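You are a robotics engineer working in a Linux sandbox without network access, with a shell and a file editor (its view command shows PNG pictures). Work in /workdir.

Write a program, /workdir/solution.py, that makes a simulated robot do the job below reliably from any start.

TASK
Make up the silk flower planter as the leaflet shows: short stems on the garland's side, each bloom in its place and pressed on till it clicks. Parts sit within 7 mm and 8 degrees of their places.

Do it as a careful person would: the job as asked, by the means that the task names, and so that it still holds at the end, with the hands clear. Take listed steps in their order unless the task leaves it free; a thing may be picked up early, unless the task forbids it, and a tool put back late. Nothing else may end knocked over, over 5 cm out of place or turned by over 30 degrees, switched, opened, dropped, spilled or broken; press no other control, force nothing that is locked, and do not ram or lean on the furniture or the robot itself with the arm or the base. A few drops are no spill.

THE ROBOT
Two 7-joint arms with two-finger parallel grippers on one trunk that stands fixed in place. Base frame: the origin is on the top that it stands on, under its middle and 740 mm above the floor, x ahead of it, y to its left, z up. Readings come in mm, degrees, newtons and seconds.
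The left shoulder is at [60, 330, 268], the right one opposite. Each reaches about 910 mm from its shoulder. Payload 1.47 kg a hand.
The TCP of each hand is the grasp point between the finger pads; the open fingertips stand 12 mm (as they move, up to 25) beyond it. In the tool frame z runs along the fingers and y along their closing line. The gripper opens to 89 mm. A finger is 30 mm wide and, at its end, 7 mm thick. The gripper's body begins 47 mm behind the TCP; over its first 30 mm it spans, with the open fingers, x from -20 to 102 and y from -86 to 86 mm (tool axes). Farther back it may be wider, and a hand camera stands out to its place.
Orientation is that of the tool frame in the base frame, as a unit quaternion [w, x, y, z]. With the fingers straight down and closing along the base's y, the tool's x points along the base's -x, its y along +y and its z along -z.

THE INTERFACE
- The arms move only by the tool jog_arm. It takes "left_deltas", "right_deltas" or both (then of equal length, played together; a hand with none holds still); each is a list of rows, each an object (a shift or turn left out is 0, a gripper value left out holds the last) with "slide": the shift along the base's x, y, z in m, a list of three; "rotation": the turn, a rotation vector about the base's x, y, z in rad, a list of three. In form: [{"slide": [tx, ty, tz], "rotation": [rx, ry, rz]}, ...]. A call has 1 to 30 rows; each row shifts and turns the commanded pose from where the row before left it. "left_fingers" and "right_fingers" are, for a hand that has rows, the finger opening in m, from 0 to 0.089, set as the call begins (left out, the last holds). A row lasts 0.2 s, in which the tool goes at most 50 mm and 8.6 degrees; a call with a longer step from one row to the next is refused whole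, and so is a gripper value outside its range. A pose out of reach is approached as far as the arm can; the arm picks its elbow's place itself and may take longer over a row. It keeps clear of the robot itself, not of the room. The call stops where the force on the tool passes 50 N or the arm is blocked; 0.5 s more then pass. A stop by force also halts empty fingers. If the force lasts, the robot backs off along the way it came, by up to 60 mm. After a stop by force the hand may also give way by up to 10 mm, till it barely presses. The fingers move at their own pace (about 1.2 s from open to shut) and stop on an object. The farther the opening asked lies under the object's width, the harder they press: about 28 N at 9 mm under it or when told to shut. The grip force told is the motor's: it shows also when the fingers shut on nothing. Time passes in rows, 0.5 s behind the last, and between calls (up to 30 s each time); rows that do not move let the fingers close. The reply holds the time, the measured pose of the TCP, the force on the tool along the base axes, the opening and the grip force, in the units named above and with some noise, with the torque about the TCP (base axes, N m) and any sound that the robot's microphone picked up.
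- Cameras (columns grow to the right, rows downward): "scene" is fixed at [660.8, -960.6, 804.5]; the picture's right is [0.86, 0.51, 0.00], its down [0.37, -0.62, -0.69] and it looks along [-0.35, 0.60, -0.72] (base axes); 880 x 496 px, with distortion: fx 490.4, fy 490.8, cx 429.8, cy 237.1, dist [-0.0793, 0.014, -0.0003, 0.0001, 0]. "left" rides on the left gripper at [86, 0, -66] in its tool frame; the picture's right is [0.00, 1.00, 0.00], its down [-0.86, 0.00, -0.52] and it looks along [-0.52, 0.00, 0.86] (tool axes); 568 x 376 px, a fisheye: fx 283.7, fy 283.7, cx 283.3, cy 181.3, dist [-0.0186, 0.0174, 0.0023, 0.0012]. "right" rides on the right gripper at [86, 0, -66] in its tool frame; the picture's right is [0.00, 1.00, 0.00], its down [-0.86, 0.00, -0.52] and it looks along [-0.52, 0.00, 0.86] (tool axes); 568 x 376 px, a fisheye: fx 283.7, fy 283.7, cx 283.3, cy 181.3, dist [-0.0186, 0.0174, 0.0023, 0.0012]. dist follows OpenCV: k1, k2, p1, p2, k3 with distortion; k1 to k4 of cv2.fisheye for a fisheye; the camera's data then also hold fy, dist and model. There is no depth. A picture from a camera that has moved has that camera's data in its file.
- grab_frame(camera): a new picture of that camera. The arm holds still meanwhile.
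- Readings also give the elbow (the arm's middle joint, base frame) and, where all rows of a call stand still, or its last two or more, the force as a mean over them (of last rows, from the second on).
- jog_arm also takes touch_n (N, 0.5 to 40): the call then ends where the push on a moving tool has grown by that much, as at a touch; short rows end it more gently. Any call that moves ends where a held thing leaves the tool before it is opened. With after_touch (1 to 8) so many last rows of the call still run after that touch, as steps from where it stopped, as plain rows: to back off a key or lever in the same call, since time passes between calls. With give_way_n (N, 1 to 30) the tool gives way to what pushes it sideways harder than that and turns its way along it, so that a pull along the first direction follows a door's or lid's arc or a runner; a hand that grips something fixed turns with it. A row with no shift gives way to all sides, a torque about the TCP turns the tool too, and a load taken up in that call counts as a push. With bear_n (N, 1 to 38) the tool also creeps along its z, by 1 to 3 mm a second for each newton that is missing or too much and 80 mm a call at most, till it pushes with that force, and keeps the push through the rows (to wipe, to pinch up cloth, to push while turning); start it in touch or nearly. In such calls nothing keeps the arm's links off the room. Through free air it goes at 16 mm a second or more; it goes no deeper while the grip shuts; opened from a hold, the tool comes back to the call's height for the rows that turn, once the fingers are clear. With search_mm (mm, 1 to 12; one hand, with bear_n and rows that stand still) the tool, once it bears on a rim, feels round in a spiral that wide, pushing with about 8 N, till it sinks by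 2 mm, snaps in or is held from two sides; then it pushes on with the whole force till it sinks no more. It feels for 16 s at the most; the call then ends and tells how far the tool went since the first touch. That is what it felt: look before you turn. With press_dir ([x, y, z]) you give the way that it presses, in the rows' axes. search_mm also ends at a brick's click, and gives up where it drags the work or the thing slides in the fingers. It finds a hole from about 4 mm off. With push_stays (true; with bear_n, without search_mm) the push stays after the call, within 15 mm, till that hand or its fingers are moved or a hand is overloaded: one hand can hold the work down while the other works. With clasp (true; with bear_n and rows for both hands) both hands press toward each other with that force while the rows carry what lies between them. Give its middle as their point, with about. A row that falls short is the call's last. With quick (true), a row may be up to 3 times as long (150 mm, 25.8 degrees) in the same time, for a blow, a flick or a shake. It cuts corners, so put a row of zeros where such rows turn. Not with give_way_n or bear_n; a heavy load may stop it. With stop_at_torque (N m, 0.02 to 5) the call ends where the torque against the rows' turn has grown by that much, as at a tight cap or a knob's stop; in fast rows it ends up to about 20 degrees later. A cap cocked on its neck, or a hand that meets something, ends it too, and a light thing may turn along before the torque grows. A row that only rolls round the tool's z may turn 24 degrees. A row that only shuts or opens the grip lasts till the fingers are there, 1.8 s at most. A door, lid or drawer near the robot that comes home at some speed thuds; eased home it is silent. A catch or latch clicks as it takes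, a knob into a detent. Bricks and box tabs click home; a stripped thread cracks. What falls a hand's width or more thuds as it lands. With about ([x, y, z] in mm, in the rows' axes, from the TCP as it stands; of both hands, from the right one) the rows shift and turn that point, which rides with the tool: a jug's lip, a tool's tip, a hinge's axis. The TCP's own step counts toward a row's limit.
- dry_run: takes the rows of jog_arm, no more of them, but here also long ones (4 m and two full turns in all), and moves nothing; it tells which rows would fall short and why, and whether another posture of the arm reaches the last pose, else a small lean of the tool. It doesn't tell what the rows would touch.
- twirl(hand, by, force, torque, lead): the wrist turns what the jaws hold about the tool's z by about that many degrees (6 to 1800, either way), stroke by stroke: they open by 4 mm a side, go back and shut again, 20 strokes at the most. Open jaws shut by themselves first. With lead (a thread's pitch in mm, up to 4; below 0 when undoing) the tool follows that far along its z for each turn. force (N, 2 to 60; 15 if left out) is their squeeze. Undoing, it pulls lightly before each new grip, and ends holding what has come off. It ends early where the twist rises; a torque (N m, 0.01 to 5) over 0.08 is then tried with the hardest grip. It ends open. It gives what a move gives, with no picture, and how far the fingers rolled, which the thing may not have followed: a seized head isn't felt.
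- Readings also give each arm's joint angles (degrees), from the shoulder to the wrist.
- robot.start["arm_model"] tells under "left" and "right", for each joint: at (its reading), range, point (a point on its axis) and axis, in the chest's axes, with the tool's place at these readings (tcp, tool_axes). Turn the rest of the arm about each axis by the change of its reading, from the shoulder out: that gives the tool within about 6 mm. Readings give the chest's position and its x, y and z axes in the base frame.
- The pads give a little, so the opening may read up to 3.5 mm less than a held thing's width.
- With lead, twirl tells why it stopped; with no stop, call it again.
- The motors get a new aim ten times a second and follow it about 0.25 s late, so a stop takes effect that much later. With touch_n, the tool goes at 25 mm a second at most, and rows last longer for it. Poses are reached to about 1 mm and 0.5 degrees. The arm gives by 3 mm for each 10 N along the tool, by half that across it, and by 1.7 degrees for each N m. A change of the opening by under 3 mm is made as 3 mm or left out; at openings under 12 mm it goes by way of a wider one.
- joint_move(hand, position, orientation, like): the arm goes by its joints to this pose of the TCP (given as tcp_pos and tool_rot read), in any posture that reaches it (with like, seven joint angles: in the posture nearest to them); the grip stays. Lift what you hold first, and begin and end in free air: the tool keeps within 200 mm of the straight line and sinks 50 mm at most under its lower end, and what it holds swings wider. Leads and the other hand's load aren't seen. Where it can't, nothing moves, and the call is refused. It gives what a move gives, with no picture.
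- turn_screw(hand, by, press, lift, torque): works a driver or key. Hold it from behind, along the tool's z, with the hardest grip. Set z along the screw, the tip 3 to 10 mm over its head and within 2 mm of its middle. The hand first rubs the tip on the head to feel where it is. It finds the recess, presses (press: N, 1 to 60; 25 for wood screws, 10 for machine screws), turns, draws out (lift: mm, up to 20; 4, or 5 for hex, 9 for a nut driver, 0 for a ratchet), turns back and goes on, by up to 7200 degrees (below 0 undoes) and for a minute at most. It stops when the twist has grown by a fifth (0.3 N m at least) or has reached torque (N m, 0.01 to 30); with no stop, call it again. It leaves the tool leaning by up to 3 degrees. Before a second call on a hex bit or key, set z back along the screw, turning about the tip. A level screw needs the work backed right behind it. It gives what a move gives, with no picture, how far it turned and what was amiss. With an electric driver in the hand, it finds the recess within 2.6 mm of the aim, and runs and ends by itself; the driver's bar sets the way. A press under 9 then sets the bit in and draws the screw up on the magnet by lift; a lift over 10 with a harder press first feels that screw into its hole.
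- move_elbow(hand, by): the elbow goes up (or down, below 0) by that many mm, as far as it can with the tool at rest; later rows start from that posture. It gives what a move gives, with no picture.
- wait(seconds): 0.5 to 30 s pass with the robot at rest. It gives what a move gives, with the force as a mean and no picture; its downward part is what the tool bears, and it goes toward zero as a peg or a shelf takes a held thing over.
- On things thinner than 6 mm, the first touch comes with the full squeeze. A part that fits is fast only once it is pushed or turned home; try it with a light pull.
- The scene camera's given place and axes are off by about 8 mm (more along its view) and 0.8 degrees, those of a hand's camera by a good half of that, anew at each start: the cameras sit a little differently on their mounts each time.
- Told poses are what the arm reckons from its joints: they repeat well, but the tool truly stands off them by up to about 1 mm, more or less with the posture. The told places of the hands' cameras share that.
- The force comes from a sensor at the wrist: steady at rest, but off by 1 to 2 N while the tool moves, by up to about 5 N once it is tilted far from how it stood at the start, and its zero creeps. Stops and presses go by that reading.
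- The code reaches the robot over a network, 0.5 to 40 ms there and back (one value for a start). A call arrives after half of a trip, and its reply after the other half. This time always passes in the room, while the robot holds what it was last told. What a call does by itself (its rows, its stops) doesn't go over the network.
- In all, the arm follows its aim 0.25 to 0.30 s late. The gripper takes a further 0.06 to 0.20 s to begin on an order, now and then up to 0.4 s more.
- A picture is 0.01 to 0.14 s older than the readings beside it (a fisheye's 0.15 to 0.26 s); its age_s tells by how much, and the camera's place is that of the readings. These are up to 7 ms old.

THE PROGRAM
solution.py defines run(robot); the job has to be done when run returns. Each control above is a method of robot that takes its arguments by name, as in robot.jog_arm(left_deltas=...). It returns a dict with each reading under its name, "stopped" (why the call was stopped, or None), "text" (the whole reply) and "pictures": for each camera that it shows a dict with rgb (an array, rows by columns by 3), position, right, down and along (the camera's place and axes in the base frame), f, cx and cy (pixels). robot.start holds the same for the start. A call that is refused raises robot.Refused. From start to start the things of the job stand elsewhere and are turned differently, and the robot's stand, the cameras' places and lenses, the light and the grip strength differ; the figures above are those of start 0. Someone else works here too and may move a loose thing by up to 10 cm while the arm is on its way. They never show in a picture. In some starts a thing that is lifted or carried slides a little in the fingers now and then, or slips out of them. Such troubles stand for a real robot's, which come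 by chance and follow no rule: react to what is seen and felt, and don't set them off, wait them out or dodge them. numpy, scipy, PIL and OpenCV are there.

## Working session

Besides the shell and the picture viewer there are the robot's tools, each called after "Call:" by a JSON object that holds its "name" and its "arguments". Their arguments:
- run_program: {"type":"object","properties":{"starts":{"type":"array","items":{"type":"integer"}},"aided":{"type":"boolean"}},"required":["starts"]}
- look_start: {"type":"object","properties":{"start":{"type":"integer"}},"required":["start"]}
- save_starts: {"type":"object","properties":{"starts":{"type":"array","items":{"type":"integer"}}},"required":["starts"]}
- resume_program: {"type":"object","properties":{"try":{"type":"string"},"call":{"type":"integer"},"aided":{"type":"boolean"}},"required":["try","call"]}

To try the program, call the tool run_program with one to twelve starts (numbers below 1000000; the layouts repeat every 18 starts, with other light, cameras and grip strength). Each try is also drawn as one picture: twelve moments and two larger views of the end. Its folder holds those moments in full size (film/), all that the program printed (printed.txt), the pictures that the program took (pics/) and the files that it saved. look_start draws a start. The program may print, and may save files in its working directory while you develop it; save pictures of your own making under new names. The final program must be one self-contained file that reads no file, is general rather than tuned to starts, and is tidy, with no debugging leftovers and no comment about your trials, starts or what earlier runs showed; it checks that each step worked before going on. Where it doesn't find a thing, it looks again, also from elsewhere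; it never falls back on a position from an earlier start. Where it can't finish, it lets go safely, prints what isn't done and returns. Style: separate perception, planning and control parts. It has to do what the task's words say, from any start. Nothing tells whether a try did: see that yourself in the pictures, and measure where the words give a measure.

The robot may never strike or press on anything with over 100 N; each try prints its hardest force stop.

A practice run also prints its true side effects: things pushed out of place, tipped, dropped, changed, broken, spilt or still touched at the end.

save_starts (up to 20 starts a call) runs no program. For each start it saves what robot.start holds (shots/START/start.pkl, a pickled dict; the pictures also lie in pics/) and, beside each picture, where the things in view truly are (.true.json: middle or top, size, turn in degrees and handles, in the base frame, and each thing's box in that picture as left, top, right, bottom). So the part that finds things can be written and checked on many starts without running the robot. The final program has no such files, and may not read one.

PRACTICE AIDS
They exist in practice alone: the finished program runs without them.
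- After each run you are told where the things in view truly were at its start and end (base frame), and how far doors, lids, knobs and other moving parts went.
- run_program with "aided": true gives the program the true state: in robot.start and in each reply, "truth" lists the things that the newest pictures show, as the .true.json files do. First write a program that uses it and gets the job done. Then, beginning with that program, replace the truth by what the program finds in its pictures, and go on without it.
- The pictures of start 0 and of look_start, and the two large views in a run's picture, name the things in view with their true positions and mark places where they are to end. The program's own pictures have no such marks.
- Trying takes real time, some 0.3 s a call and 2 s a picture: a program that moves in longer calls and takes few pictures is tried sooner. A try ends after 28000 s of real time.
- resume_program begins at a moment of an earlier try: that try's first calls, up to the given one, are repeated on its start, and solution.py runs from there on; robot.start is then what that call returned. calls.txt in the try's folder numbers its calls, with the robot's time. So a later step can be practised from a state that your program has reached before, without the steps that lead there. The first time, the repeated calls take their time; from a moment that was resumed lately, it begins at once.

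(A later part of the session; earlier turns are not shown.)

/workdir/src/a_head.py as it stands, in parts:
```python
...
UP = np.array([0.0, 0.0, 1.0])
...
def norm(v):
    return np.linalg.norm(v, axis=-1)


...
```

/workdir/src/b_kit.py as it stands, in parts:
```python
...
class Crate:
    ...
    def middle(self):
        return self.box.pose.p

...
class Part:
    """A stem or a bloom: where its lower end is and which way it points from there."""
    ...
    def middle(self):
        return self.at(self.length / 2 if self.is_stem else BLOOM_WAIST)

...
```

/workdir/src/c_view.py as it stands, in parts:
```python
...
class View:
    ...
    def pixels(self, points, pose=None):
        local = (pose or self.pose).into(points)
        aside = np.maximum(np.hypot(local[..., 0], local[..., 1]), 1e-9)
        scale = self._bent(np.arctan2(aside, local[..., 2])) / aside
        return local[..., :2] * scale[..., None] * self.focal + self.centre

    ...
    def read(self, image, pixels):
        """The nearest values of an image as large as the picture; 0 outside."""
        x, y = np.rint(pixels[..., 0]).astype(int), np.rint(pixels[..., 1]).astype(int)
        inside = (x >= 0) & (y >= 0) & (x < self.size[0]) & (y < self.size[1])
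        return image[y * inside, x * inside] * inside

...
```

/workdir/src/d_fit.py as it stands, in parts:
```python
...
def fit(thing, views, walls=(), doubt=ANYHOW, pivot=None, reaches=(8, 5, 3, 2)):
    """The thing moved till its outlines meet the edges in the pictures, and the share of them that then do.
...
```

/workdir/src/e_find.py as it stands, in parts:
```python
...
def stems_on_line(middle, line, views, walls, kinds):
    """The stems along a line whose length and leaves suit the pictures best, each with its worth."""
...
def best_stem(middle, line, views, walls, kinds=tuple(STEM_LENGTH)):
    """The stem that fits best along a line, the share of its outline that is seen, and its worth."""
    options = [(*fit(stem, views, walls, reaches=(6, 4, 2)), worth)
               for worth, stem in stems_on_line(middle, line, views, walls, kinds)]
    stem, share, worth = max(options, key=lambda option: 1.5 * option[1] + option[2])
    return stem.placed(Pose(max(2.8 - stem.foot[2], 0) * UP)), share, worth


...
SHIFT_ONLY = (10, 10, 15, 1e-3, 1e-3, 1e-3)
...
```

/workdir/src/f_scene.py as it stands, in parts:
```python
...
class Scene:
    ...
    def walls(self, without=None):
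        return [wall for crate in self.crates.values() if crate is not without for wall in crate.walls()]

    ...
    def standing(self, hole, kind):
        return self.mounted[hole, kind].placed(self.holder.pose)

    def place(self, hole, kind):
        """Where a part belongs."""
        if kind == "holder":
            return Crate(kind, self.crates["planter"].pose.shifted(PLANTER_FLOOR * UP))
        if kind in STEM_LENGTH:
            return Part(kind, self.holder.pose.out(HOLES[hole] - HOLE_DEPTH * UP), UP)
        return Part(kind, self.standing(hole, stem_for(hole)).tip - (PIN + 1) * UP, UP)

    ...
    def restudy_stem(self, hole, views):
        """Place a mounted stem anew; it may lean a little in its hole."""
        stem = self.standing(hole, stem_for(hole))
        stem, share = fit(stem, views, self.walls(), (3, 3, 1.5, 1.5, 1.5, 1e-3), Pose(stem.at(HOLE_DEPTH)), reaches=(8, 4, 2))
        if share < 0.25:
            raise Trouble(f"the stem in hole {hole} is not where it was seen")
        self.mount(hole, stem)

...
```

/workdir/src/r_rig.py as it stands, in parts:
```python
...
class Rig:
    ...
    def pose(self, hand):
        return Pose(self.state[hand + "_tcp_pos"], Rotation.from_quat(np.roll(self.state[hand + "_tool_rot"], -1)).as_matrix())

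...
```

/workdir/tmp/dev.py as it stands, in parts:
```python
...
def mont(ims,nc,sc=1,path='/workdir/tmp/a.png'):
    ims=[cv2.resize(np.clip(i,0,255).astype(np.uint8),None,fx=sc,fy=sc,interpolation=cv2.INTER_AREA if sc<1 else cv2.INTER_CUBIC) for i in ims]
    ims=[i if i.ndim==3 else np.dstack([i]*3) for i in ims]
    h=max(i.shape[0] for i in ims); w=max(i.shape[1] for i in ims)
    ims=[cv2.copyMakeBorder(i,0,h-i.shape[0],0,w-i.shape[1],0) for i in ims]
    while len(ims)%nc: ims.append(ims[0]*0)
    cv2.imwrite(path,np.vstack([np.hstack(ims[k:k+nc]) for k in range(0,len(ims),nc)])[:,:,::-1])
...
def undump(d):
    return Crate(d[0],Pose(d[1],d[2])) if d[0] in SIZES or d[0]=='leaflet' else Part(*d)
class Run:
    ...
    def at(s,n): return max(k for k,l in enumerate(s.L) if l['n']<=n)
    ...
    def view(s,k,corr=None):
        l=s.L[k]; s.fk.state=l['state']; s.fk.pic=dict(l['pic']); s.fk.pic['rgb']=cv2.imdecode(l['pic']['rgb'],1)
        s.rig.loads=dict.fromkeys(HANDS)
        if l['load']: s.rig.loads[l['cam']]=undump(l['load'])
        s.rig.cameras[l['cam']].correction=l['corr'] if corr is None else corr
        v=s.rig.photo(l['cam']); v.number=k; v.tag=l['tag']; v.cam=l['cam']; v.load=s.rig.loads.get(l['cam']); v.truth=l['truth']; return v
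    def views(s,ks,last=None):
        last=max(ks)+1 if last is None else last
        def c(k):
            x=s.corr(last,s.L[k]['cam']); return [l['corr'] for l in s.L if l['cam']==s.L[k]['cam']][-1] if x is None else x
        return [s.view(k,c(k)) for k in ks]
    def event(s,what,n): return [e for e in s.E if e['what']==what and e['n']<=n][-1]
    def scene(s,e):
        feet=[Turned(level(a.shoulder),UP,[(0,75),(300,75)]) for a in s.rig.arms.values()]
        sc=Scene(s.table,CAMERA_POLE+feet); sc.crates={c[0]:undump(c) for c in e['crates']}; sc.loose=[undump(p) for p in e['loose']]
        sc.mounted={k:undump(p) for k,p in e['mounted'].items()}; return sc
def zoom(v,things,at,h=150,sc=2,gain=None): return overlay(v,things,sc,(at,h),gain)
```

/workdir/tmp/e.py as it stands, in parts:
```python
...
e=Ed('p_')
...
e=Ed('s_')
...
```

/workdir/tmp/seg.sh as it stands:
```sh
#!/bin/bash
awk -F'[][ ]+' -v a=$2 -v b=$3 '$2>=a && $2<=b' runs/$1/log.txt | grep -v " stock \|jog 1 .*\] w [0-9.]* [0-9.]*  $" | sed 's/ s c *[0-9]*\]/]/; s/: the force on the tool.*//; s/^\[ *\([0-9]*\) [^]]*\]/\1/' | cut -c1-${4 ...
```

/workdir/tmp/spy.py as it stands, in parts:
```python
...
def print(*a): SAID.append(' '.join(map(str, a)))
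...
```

View /workdir/tmp/a.png

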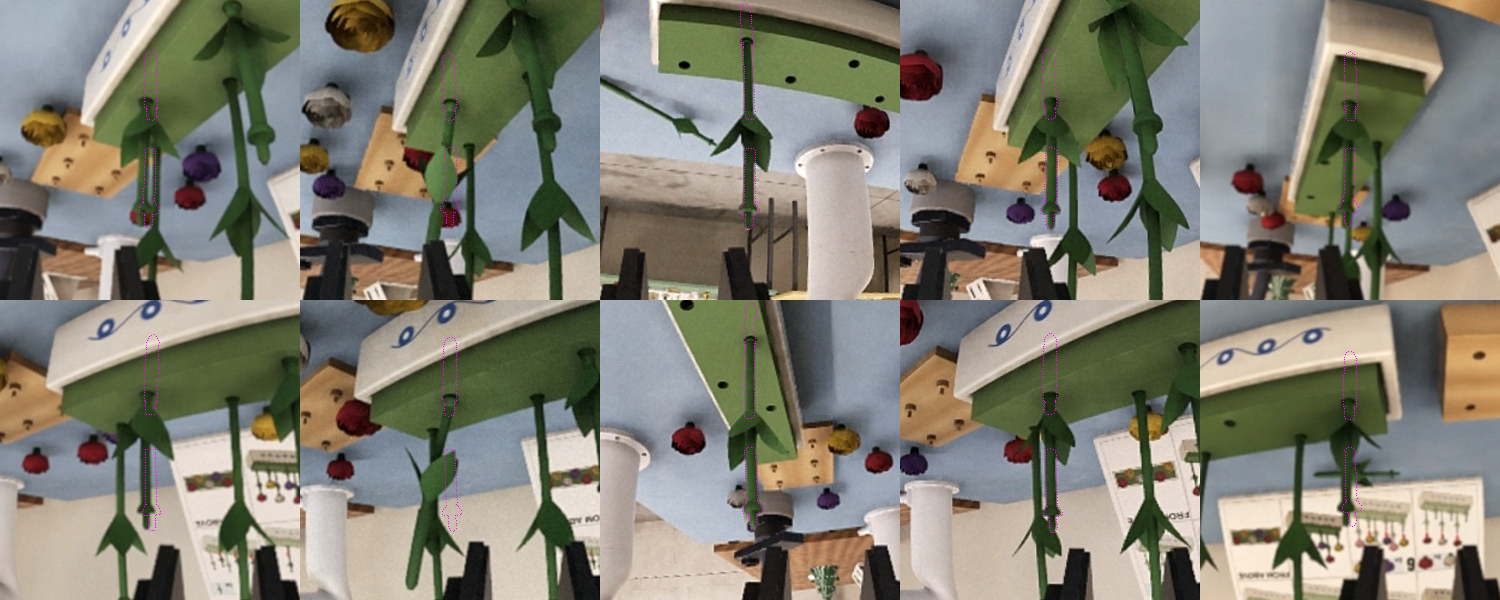

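```bash
cd /workdir && tmp/seg.sh 021_start25 475 497 170; grep -h "holder err" runs/021_start21/log.txt runs/021_start34/log.txt | cut -c1-70; cat > tmp/q.py <<'E'
exec(open('/workdir/tmp/dev.py').read())
ims=[]
R=Run('021_start25'); e=R.event('restudy',497); th=undump(e['thing']); sc=R.scene(e); V=R.views(e['views'])
for w,s in stems_on_line(th.middle,th.axis,V,sc.walls(),['short']):
    f,sh=fit(s,V,sc.walls(),reaches=(6,4,2)); print(round(w,2),round(sh,2),f.foot,f.tip)
st=best_stem(th.middle,th.axis,V,sc.walls(),['short'])[0]; print(th.foot,th.tip)
ims+=[zoom(v,[st],th.middle,h=190,sc=1.6) for v in V+[R.view(e['views'][-1]+1)]]
R=Run('021_start30'); e=R.event('restudy_stem',439); sc=R.scene(e); V=R.views(e['views']); was=sc.standing(3,'long'); sc.restudy_stem(3,V); now=sc.standing(3,'long'); print(was.tip,now.tip,sc.place(3,'long').tip)
ims+=[zoom(v,[now],now.at(140),h=190,sc=1.6) for v in V+[R.view(e['views'][-1]+1)]]
mont(ims,3)
E
python3 tmp/q.py; grep "stem stands 3" runs/021_start30/log.txt
```

```text
479 restudy short moved [-13.6   6.6  -3. ] err mid [-12.5   6.1   1.3] foot [-32.6  95.7  17.4] tip [  7.6 -83.4 -14.9] lean 98.0/83
485    jog 9 [499.4 284.6  34.6] F [ 0.2 -0.1  0. ] w 25.5 0.0  
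488 picked left short [509.5 277.1  13.3] -> [284.7 235.9  87.3] mount True cost 10+18+55 open 26 w 10.8
497 load dfoot [-0.2  0.3  0.3] dang 1.0 | err mid [-14.   -5.7 -10.1] foot [-53.2  37.7 -89.7] tip [ 25.1 -49.1  69.5] lean 49.1/129
497 holder err [ 0.4  0.4 -0.3] yaw 0.16 tilt 0.0/0
[139  221s c 21] holder err [ 0.4 -0.1  0.1] yaw 0.22 tilt 0.0/0
[179  292s c 29] holder err [ 0.5  0.4 -0.1] yaw 0.19 tilt 0.0/0
[240  391s c 40] holder err [0.3 0.6 0.1] yaw 0.03 tilt 0.0/0
[284  461s c 43] holder err [-0.1  0.3 -0.1] yaw -0.22 tilt 0.0/0
[326  522s c 47] holder err [ 0.   1.4 -0.1] yaw 0.11 tilt 0.0/0
[427  675s c 66] holder err [ 1.6 -0.9  1.4] yaw 0.07 tilt 4.5/0
[514  794s c 81] holder err [ 0.9 -0.2 -0.2] yaw -0.56 tilt 0.0/0
[191  292s c 30] holder err [-0.1  0.2  0.1] yaw -0.23 tilt 0.0/0
[231  350s c 38] holder err [-0.2  0.3 -0. ] yaw -0.30 tilt 0.0/0
[272  408s c 42] holder err [-0.7  0.2 -0.1] yaw -0.16 tilt 0.0/0
[312  467s c 46] holder err [-0.1  0.4 -0.3] yaw 0.11 tilt 0.0/0
[502  758s c239] holder err [-0.2  1.  -0.2] yaw 0.16 tilt 0.0/0
[592  888s c257] holder err [-0.3  0.8  0. ] yaw 0.20 tilt 0.0/0
[630  947s c261] holder err [ 0.   1.  -0.1] yaw 0.13 tilt 0.0/0
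[670 1005s c265] holder err [-1.   0.7 -0.3] yaw 0.15 tilt 0.0/0
-0.02 0.41 [574.71 228.39  -7.51] [486.53 298.47  44.34]
-0.02 0.45 [458.18 313.74  22.03] [557.96 242.08   5.17]
-0.02 0.41 [459.16 313.39  24.6 ] [558.37 241.87   4.14]
-0.07 0.22 [501.69 290.63  40.89] [571.65 222.02 -35.1 ]
-0.07 0.23 [503.54 289.61  40.49] [571.97 221.16 -37.03]
[560.1 222.6   3. ] [486.04 318.44  29.59]
[338.4  224.97 203.95] [345.96 220.33 204.31] [338.27 224.86 203.97]
[193  307s c 34] stem stands 3 err mid [ 3.1 -4.  -0.6] foot [ 3.  -3.8 -0.6] tip [ 3.3 -4.1 -0.6] lean 0.2/0
```

View /workdir/tmp/a.png

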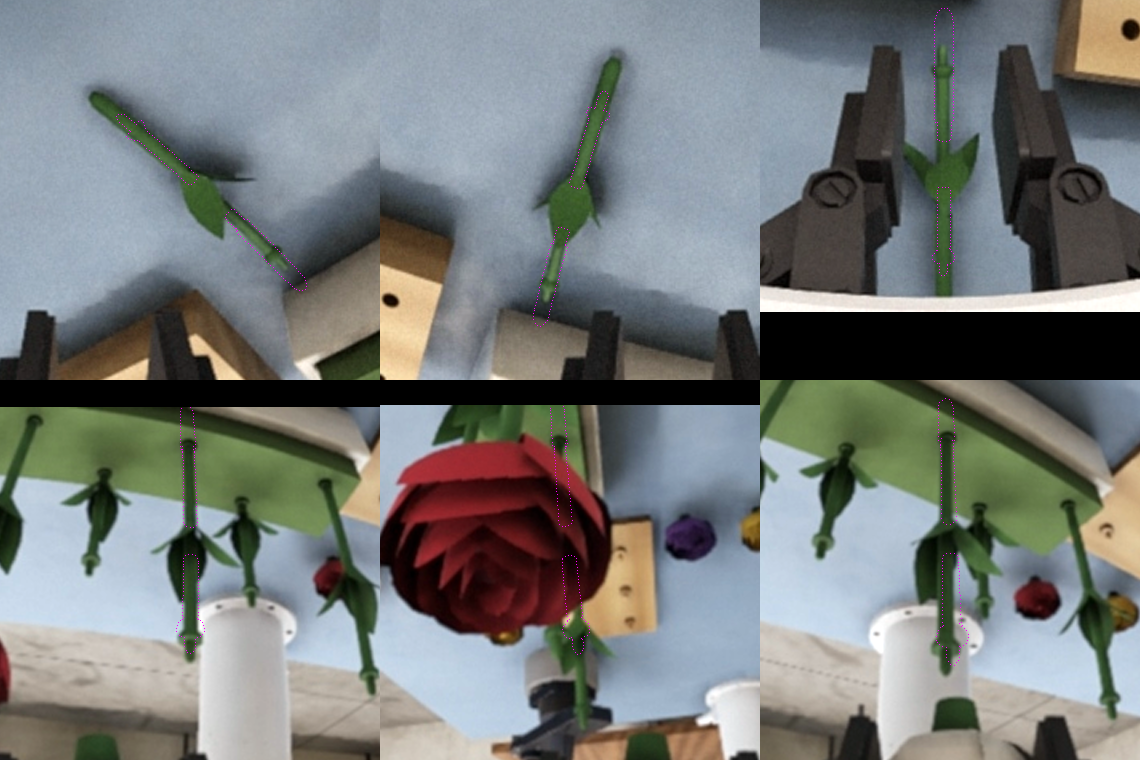

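```bash
cd /workdir && tmp/seg.sh 021_start19 222 243 170; echo; tmp/seg.sh 021_start19 420 440 170; echo;  tmp/seg.sh 021_start25 72 92 150; echo; tmp/seg.sh 021_start32 268 295 170;  echo; tmp/seg.sh 021_start34 378 528 170
```

```text
226 restudy long moved [-0.6  0.1  0.7] err mid [-0.5 -0.4 -6.6] foot [-177.8  -21.9   -6.2] tip [176.8  21.1  -7.1] lean 86.3/86
231    jog 9 [261.4 168.6  31.6] F [-0.1  0.4  0.4] w 25.9 0.1  
234 picked right long [295.5 172.6  10.4] -> [ 347.5 -250.   114.1] mount True cost 51+6+40 open 26 w 6.0
243 load dfoot [0.1 0.3 0.5] dang 0.5 | err mid [ 1.2 -0.6 -6.2] foot [-113.8   95.3   -6.8] tip [116.3 -96.6  -5.6] lean 58.6/59
243 holder err [-0.7  0.1 -0. ] yaw -0.02 tilt 0.0/0
243 TROUBLE the long stem can't be brought to its place as it is held ['run', 'run', 'advance', 'plant_stem', 'bring']

423 restudy short moved [-0.6 -0.2  0.2] err mid [-1.5 -3.8 -0.7] foot [68.1 43.3 -0.6] tip [-71.2 -50.9  -0.8] lean 83.1/83
428    jog 9 [403.3 -74.8  30.2] F [-0.7  0.   0.2] w 25.6 0.1  
431 picked right short [389.5 -71.8  11.3] -> [ 295.9 -243.4   86.9] mount True cost 5+14+45 open 26 w 7.9
440 load dfoot [ 0.1  0.1 -0.3] dang 0.4 | err mid [-1.5 -4.   1.9] foot [30.6  6.5  2.6] tip [-33.7 -14.5   1.2] lean 40.0/39
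440 holder err [ 0.3 -0.8  0.3] yaw 0.32 tilt 0.0/0
440 TROUBLE the short stem can't be brought to its place as it is held ['run', 'run', 'advance', 'plant_stem', 'bring']

72    jog 9 [381.2  45.8  70.2] F [-0.1 -0.1  0.4] w 75.9 0.1  
75 picked left holder [381.8  45.5  31.2] -> [340.2 269.2  39. ] mount True cost 0+2+18 open 76 w 56.0
81 load d [-0.  -0.4 -0.4] 0.0 | err [0.2 0.5 0.4] yaw -0.23 tilt 11.2/11
85 load d [-0.1 -0.2  0.3] 0.0 | err [-0.2  1.   0.1] yaw -0.14 tilt 0.1/0
86    jog 3 [334.2 276.1 140.1] F [-0.3  0.1 -1.4] w 56.0 23.3  
87    jog 7 [332.8 276.5 128.8] F [ 0.1  0.  -1.2] w 56.0 24.1  
88    jog 8 [328.5 270.6 127.5] F [-0.1  0.  -1.3] w 56.0 23.9 stopped in row 8 (left hand)
90    jog 8 [332.8 277.  119.8] F [-0.3  0.  -0.1] w 56.0 23.8 stopped in row 4 (left hand)
91    jog 2 [334.3 275.6 121.1] F [-0.1 -0.1 -1.1] w 56.0 24.0 stopped in row 2 (left hand)
91 TROUBLE the left hand came to a stop 15 mm from its aim ['advance', 'seat_holder', 'enter_planter', 'glide']

268 restudy long moved [-1.1 -0.2  0.5] err mid [-3.   0.3 -1.1] foot [ 83.6 -87.4  -1.2] tip [-89.6  88.   -1.1] lean 86.0/86
274    jog 9 [  13.5 -183.3   31.1] F [-0.2  0.6  0.3] w 26.0 0.0  
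277 picked right long [  15.  -134.7    9.9] -> [ 305.2 -243.6  114.5] mount True cost 94+35+46 open 26 w 8.1
285 load dfoot [-0.4  0.3 -1.3] dang 1.5 | err mid [0.3 3.1 7.8] foot [-90.7  29.8  -6.4] tip [ 91.3 -23.6  21.9] lean 61.1/71
285 holder err [ 0.3 -0.   0.5] yaw -0.62 tilt 0.0/0
290 load dfoot [-1.  -0.1 -1.2] dang 1.3 | err mid [ 7.  11.1  4.2] foot [-14.6   7.    1.6] tip [28.6 15.3  6.8] lean 1.3/14
292    jog 9 [ 310.8 -220.6  110.8] F [-2.1  0.9  0.6] w 8.1 28.1 stopped in row 5 (right hand)
295    jog 9 [ 309.2 -223.9  110.8] F [-1.9  0.9  0.6] w 8.1 28.2 stopped in row 5 (right hand)

386 TROUBLE the right arm finds no free way ['run', 'run', 'survey', 'sweep', 'travel']
424 PLAN left short [388.9 349.1  84.1] -> [543.8 275.9  16.3] mount False cost 0+60+7 open 26
432 restudy short moved [-2.1  1.1  0.9] err mid [-15.2   0.1  -2. ] foot [ -1.4   3.4 120.4] tip [ -29.    -3.2 -124.4] lean 166.9/1
439    jog 9 [404.1 384.  125.5] F [1.7 0.4 2.2] w 25.9 0.1 stopped in row 3 (left hand)
439 TROUBLE the fingers came to a stop 26 mm short of the short stem ['advance', 'pick', 'grip']
478 PLAN left short [528.9 172.5  17.3] -> [401.  354.7  87. ] mount True cost 0+12+34 open 26
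485 restudy short moved [-0.8  0.4 -1.1] err mid [-0.9  0.9  1.2] foot [-1.1  1.1  0.7] tip [-0.8  0.7  1.6] lean 77.5/78
490    jog 9 [519.5 158.5  31.5] F [0.  0.1 0.4] w 25.9 0.1  
493 picked left short [528.1 172.9  16.2] -> [401.  354.7  87. ] mount True cost 0+7+34 open 26 w 7.9
502 load dfoot [1.1 0.5 0.2] dang 1.0 | err mid [-3.   2.7  2.3] foot [ 9.5 11.4  2.3] tip [-15.6  -6.1   2.3] lean 40.9/41
502 holder err [-0.2  1.  -0.2] yaw 0.16 tilt 0.0/0
505    jog 4 [403.2 372.9 198.1] F [0.  0.  1.6] w 7.9 27.9 stopped in row 1 (left hand)
505 TROUBLE the left hand came to a stop 64 mm from its aim ['run', 'advance', 'plant_stem', 'bring', 'glide']
528 dev 52 [53. -5.  3. 97. -2. 76. 12.] [30.5, -10.0, 13.8, 101.2, -5.4, 77.2, 63.9]
528    joint_move stopped (left hand): the held thing left the tool; the commanded pose is now the measured one ['heard: thud']
528 TROUBLE the left arm was stopped on its way: stopped (left hand): the held thing left the tool; the commanded pose is now the measured one ['sweep', 'travel', '<genex
```

```bash
cd /workdir && cat > tmp/q.py <<'E'
exec(open('/workdir/tmp/dev.py').read())
ims=[]
for r,n in (('23',452),('30',733),('32',703)):
    R=Run('021_start'+r); e=R.event('restudy',n); th=undump(e['thing']); sc=R.scene(e); V=R.views(e['views']+[e['views'][-1]+1])
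    t=min([t for t in V[0].truth if t['name'].endswith('bloom')],key=lambda t:norm(np.array(t['centre'])-th.middle)); print(t['centre'],t['tilt'],t.get('size'))
    b=Part(th.kind,np.array(t['centre'])+20*UP,-UP); f,sh=fit(b,V[:2],sc.walls(),SHIFT_ONLY); print(f.foot,sh)
    ims+=[zoom(v,[f],f.middle,h=110,sc=2.4) for v in V]
    S=R.views(R.event('stock',n)['views']); S=sorted([v for v in S if v.read(v.classes,v.pixels(f.middle[None]))[0]],key=lambda v:norm(v.pose.p-f.middle))[:2]
    ims+=[zoom(v,[],f.middle,h=110,sc=4) for v in S]
mont(ims,5)
E
python3 tmp/q.py; grep -h "restudy [rwyp]" runs/021*/log.txt | grep -v "lean 0.0/0" | cut -c1-170 | head -20
```

```text
[210.0, 250.0, 20.0] 180 [44.0, 44.0, 40.0]
[210.43 250.23  39.79] 0.9122807017543859
[408.0, -28.0, 20.0] 180 [44.0, 44.0, 40.0]
[408.55 -27.92  40.17] 0.8666666666666667
[627.0, -357.0, 20.0] 180 [44.0, 44.0, 40.0]
[ 627.13 -357.96   39.81] 0.8823529411764706
[655  976s c 90] restudy yellow moved [-0.7  0.7 -1.3] err mid [-0.7  1.9 -0.4] foot [-2.6  5.1 -0. ] tip [ 1.2 -1.3 -0.7] lean 10.8/0
[452  699s c 82] restudy white moved [ 0.1 -0.8 -1.2] err mid [  1.9  -4.  -13.2] foot [  6.4 -16.4 -48.3] tip [-2.6  8.4 21.8] lean 41.3/180
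[600  913s c101] restudy white moved [-0.1  0.   1.1] 
[693 1048s c112] restudy white moved [-15.   -5.6 -12.4] err mid [ -3.9   0.8 -10.4] foot [-17.6   4.2 -44.5] tip [ 9.9 -2.6 23.8] lean 45.0/180
[706 1071s c120] restudy white moved [-0.7  1.  -0.6] err mid [  2.6  -3.6 -11.2] foot [  9.1 -15.6 -45.8] tip [-3.9  8.4 23.5] lean 43.1/180
[827 1249s c139] restudy white moved [-15.5  -3.7 -13.3] err mid [ -2.3   3.9 -11.4] foot [ -8.9  15.9 -46.1] tip [ 4.2 -8.1 23.2] lean 43.0/180
[918 1378s c150] restudy white moved [ -9.1 -18.6 -13.9] err mid [ -3.8  -2.7 -11.9] foot [-16.5  -8.8 -46.1] tip [ 8.9  3.4 22.3] lean 44.8/180
[1009 1511s c165] restudy white moved [ -3.9  16.4 -12.2] 
[419  628s c 54] restudy white moved [-0.7  0.3  0.5] err mid [-0.5 -0.3 -1. ] foot [11.7 26.9 -1.8] tip [-12.8 -27.6  -0.1] lean 47.8/51
[733 1066s c103] restudy yellow moved [0.6 1.  3.5] err mid [  3.1  -4.  -10.5] foot [  9.5 -16.1 -45. ] tip [-3.4  8.1 24.1] lean 43.3/180
[838 1211s c120] restudy yellow moved [  6.9   5.1 -13.2] err mid [ -3.7  -2.8 -11.2] foot [-16.4  -8.5 -45.6] tip [ 9.   3.  23.1] lean 44.2/180
[984 1443s c199] restudy yellow moved [0.2 0.4 1.4] 
[1060 1564s c216] restudy yellow moved [  4.4  -3.4 -13. ] err mid [ -4.   -2.1 -11.2] foot [-16.   -7.4 -46.3] tip [ 8.1  3.2 23.8] lean 41.2/180
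[1157 1701s c233] restudy yellow moved [  0.2  -0.2 -13.8] 
[703 1072s c142] restudy red moved [-1.3 -1.1  2. ] err mid [  2.6   1.6 -10.5] foot [ 12.5  10.8 -45.2] tip [-7.3 -7.5 24.3] lean 42.4/180
[789 1188s c152] restudy red moved [-12.5   4.7 -13.6] err mid [ -3.3   1.6 -11.8] foot [-14.9   8.4 -46.6] tip [ 8.3 -5.2 23.1] lean 42.2/180
[881 1310s c164] restudy red moved [-1.3  0.3  2.5] 
[970 1434s c172] restudy red moved [ -5.2 -11.8 -13.8] err mid [ -2.2  -2.9 -12. ] foot [-11.7 -12.  -47.1] tip [ 7.3  6.2 23. ] lean 41.3/180
[693 1037s c268] restudy red moved [ 0.1 -0.2 -0.2] err mid [ 1.2 -1.2  0.9] foot [ 2.3 -6.3  0.2] tip [0.2 3.9 1.5] lean 0.0/15
[618  904s c 73] restudy purple moved [ 2.8 -1.8  3.2] err mid [ 2.1  0.5 -0.6] foot [12.1 16.6 -2.7] tip [ -7.9 -15.7   1.6] lean 47.1/55
```

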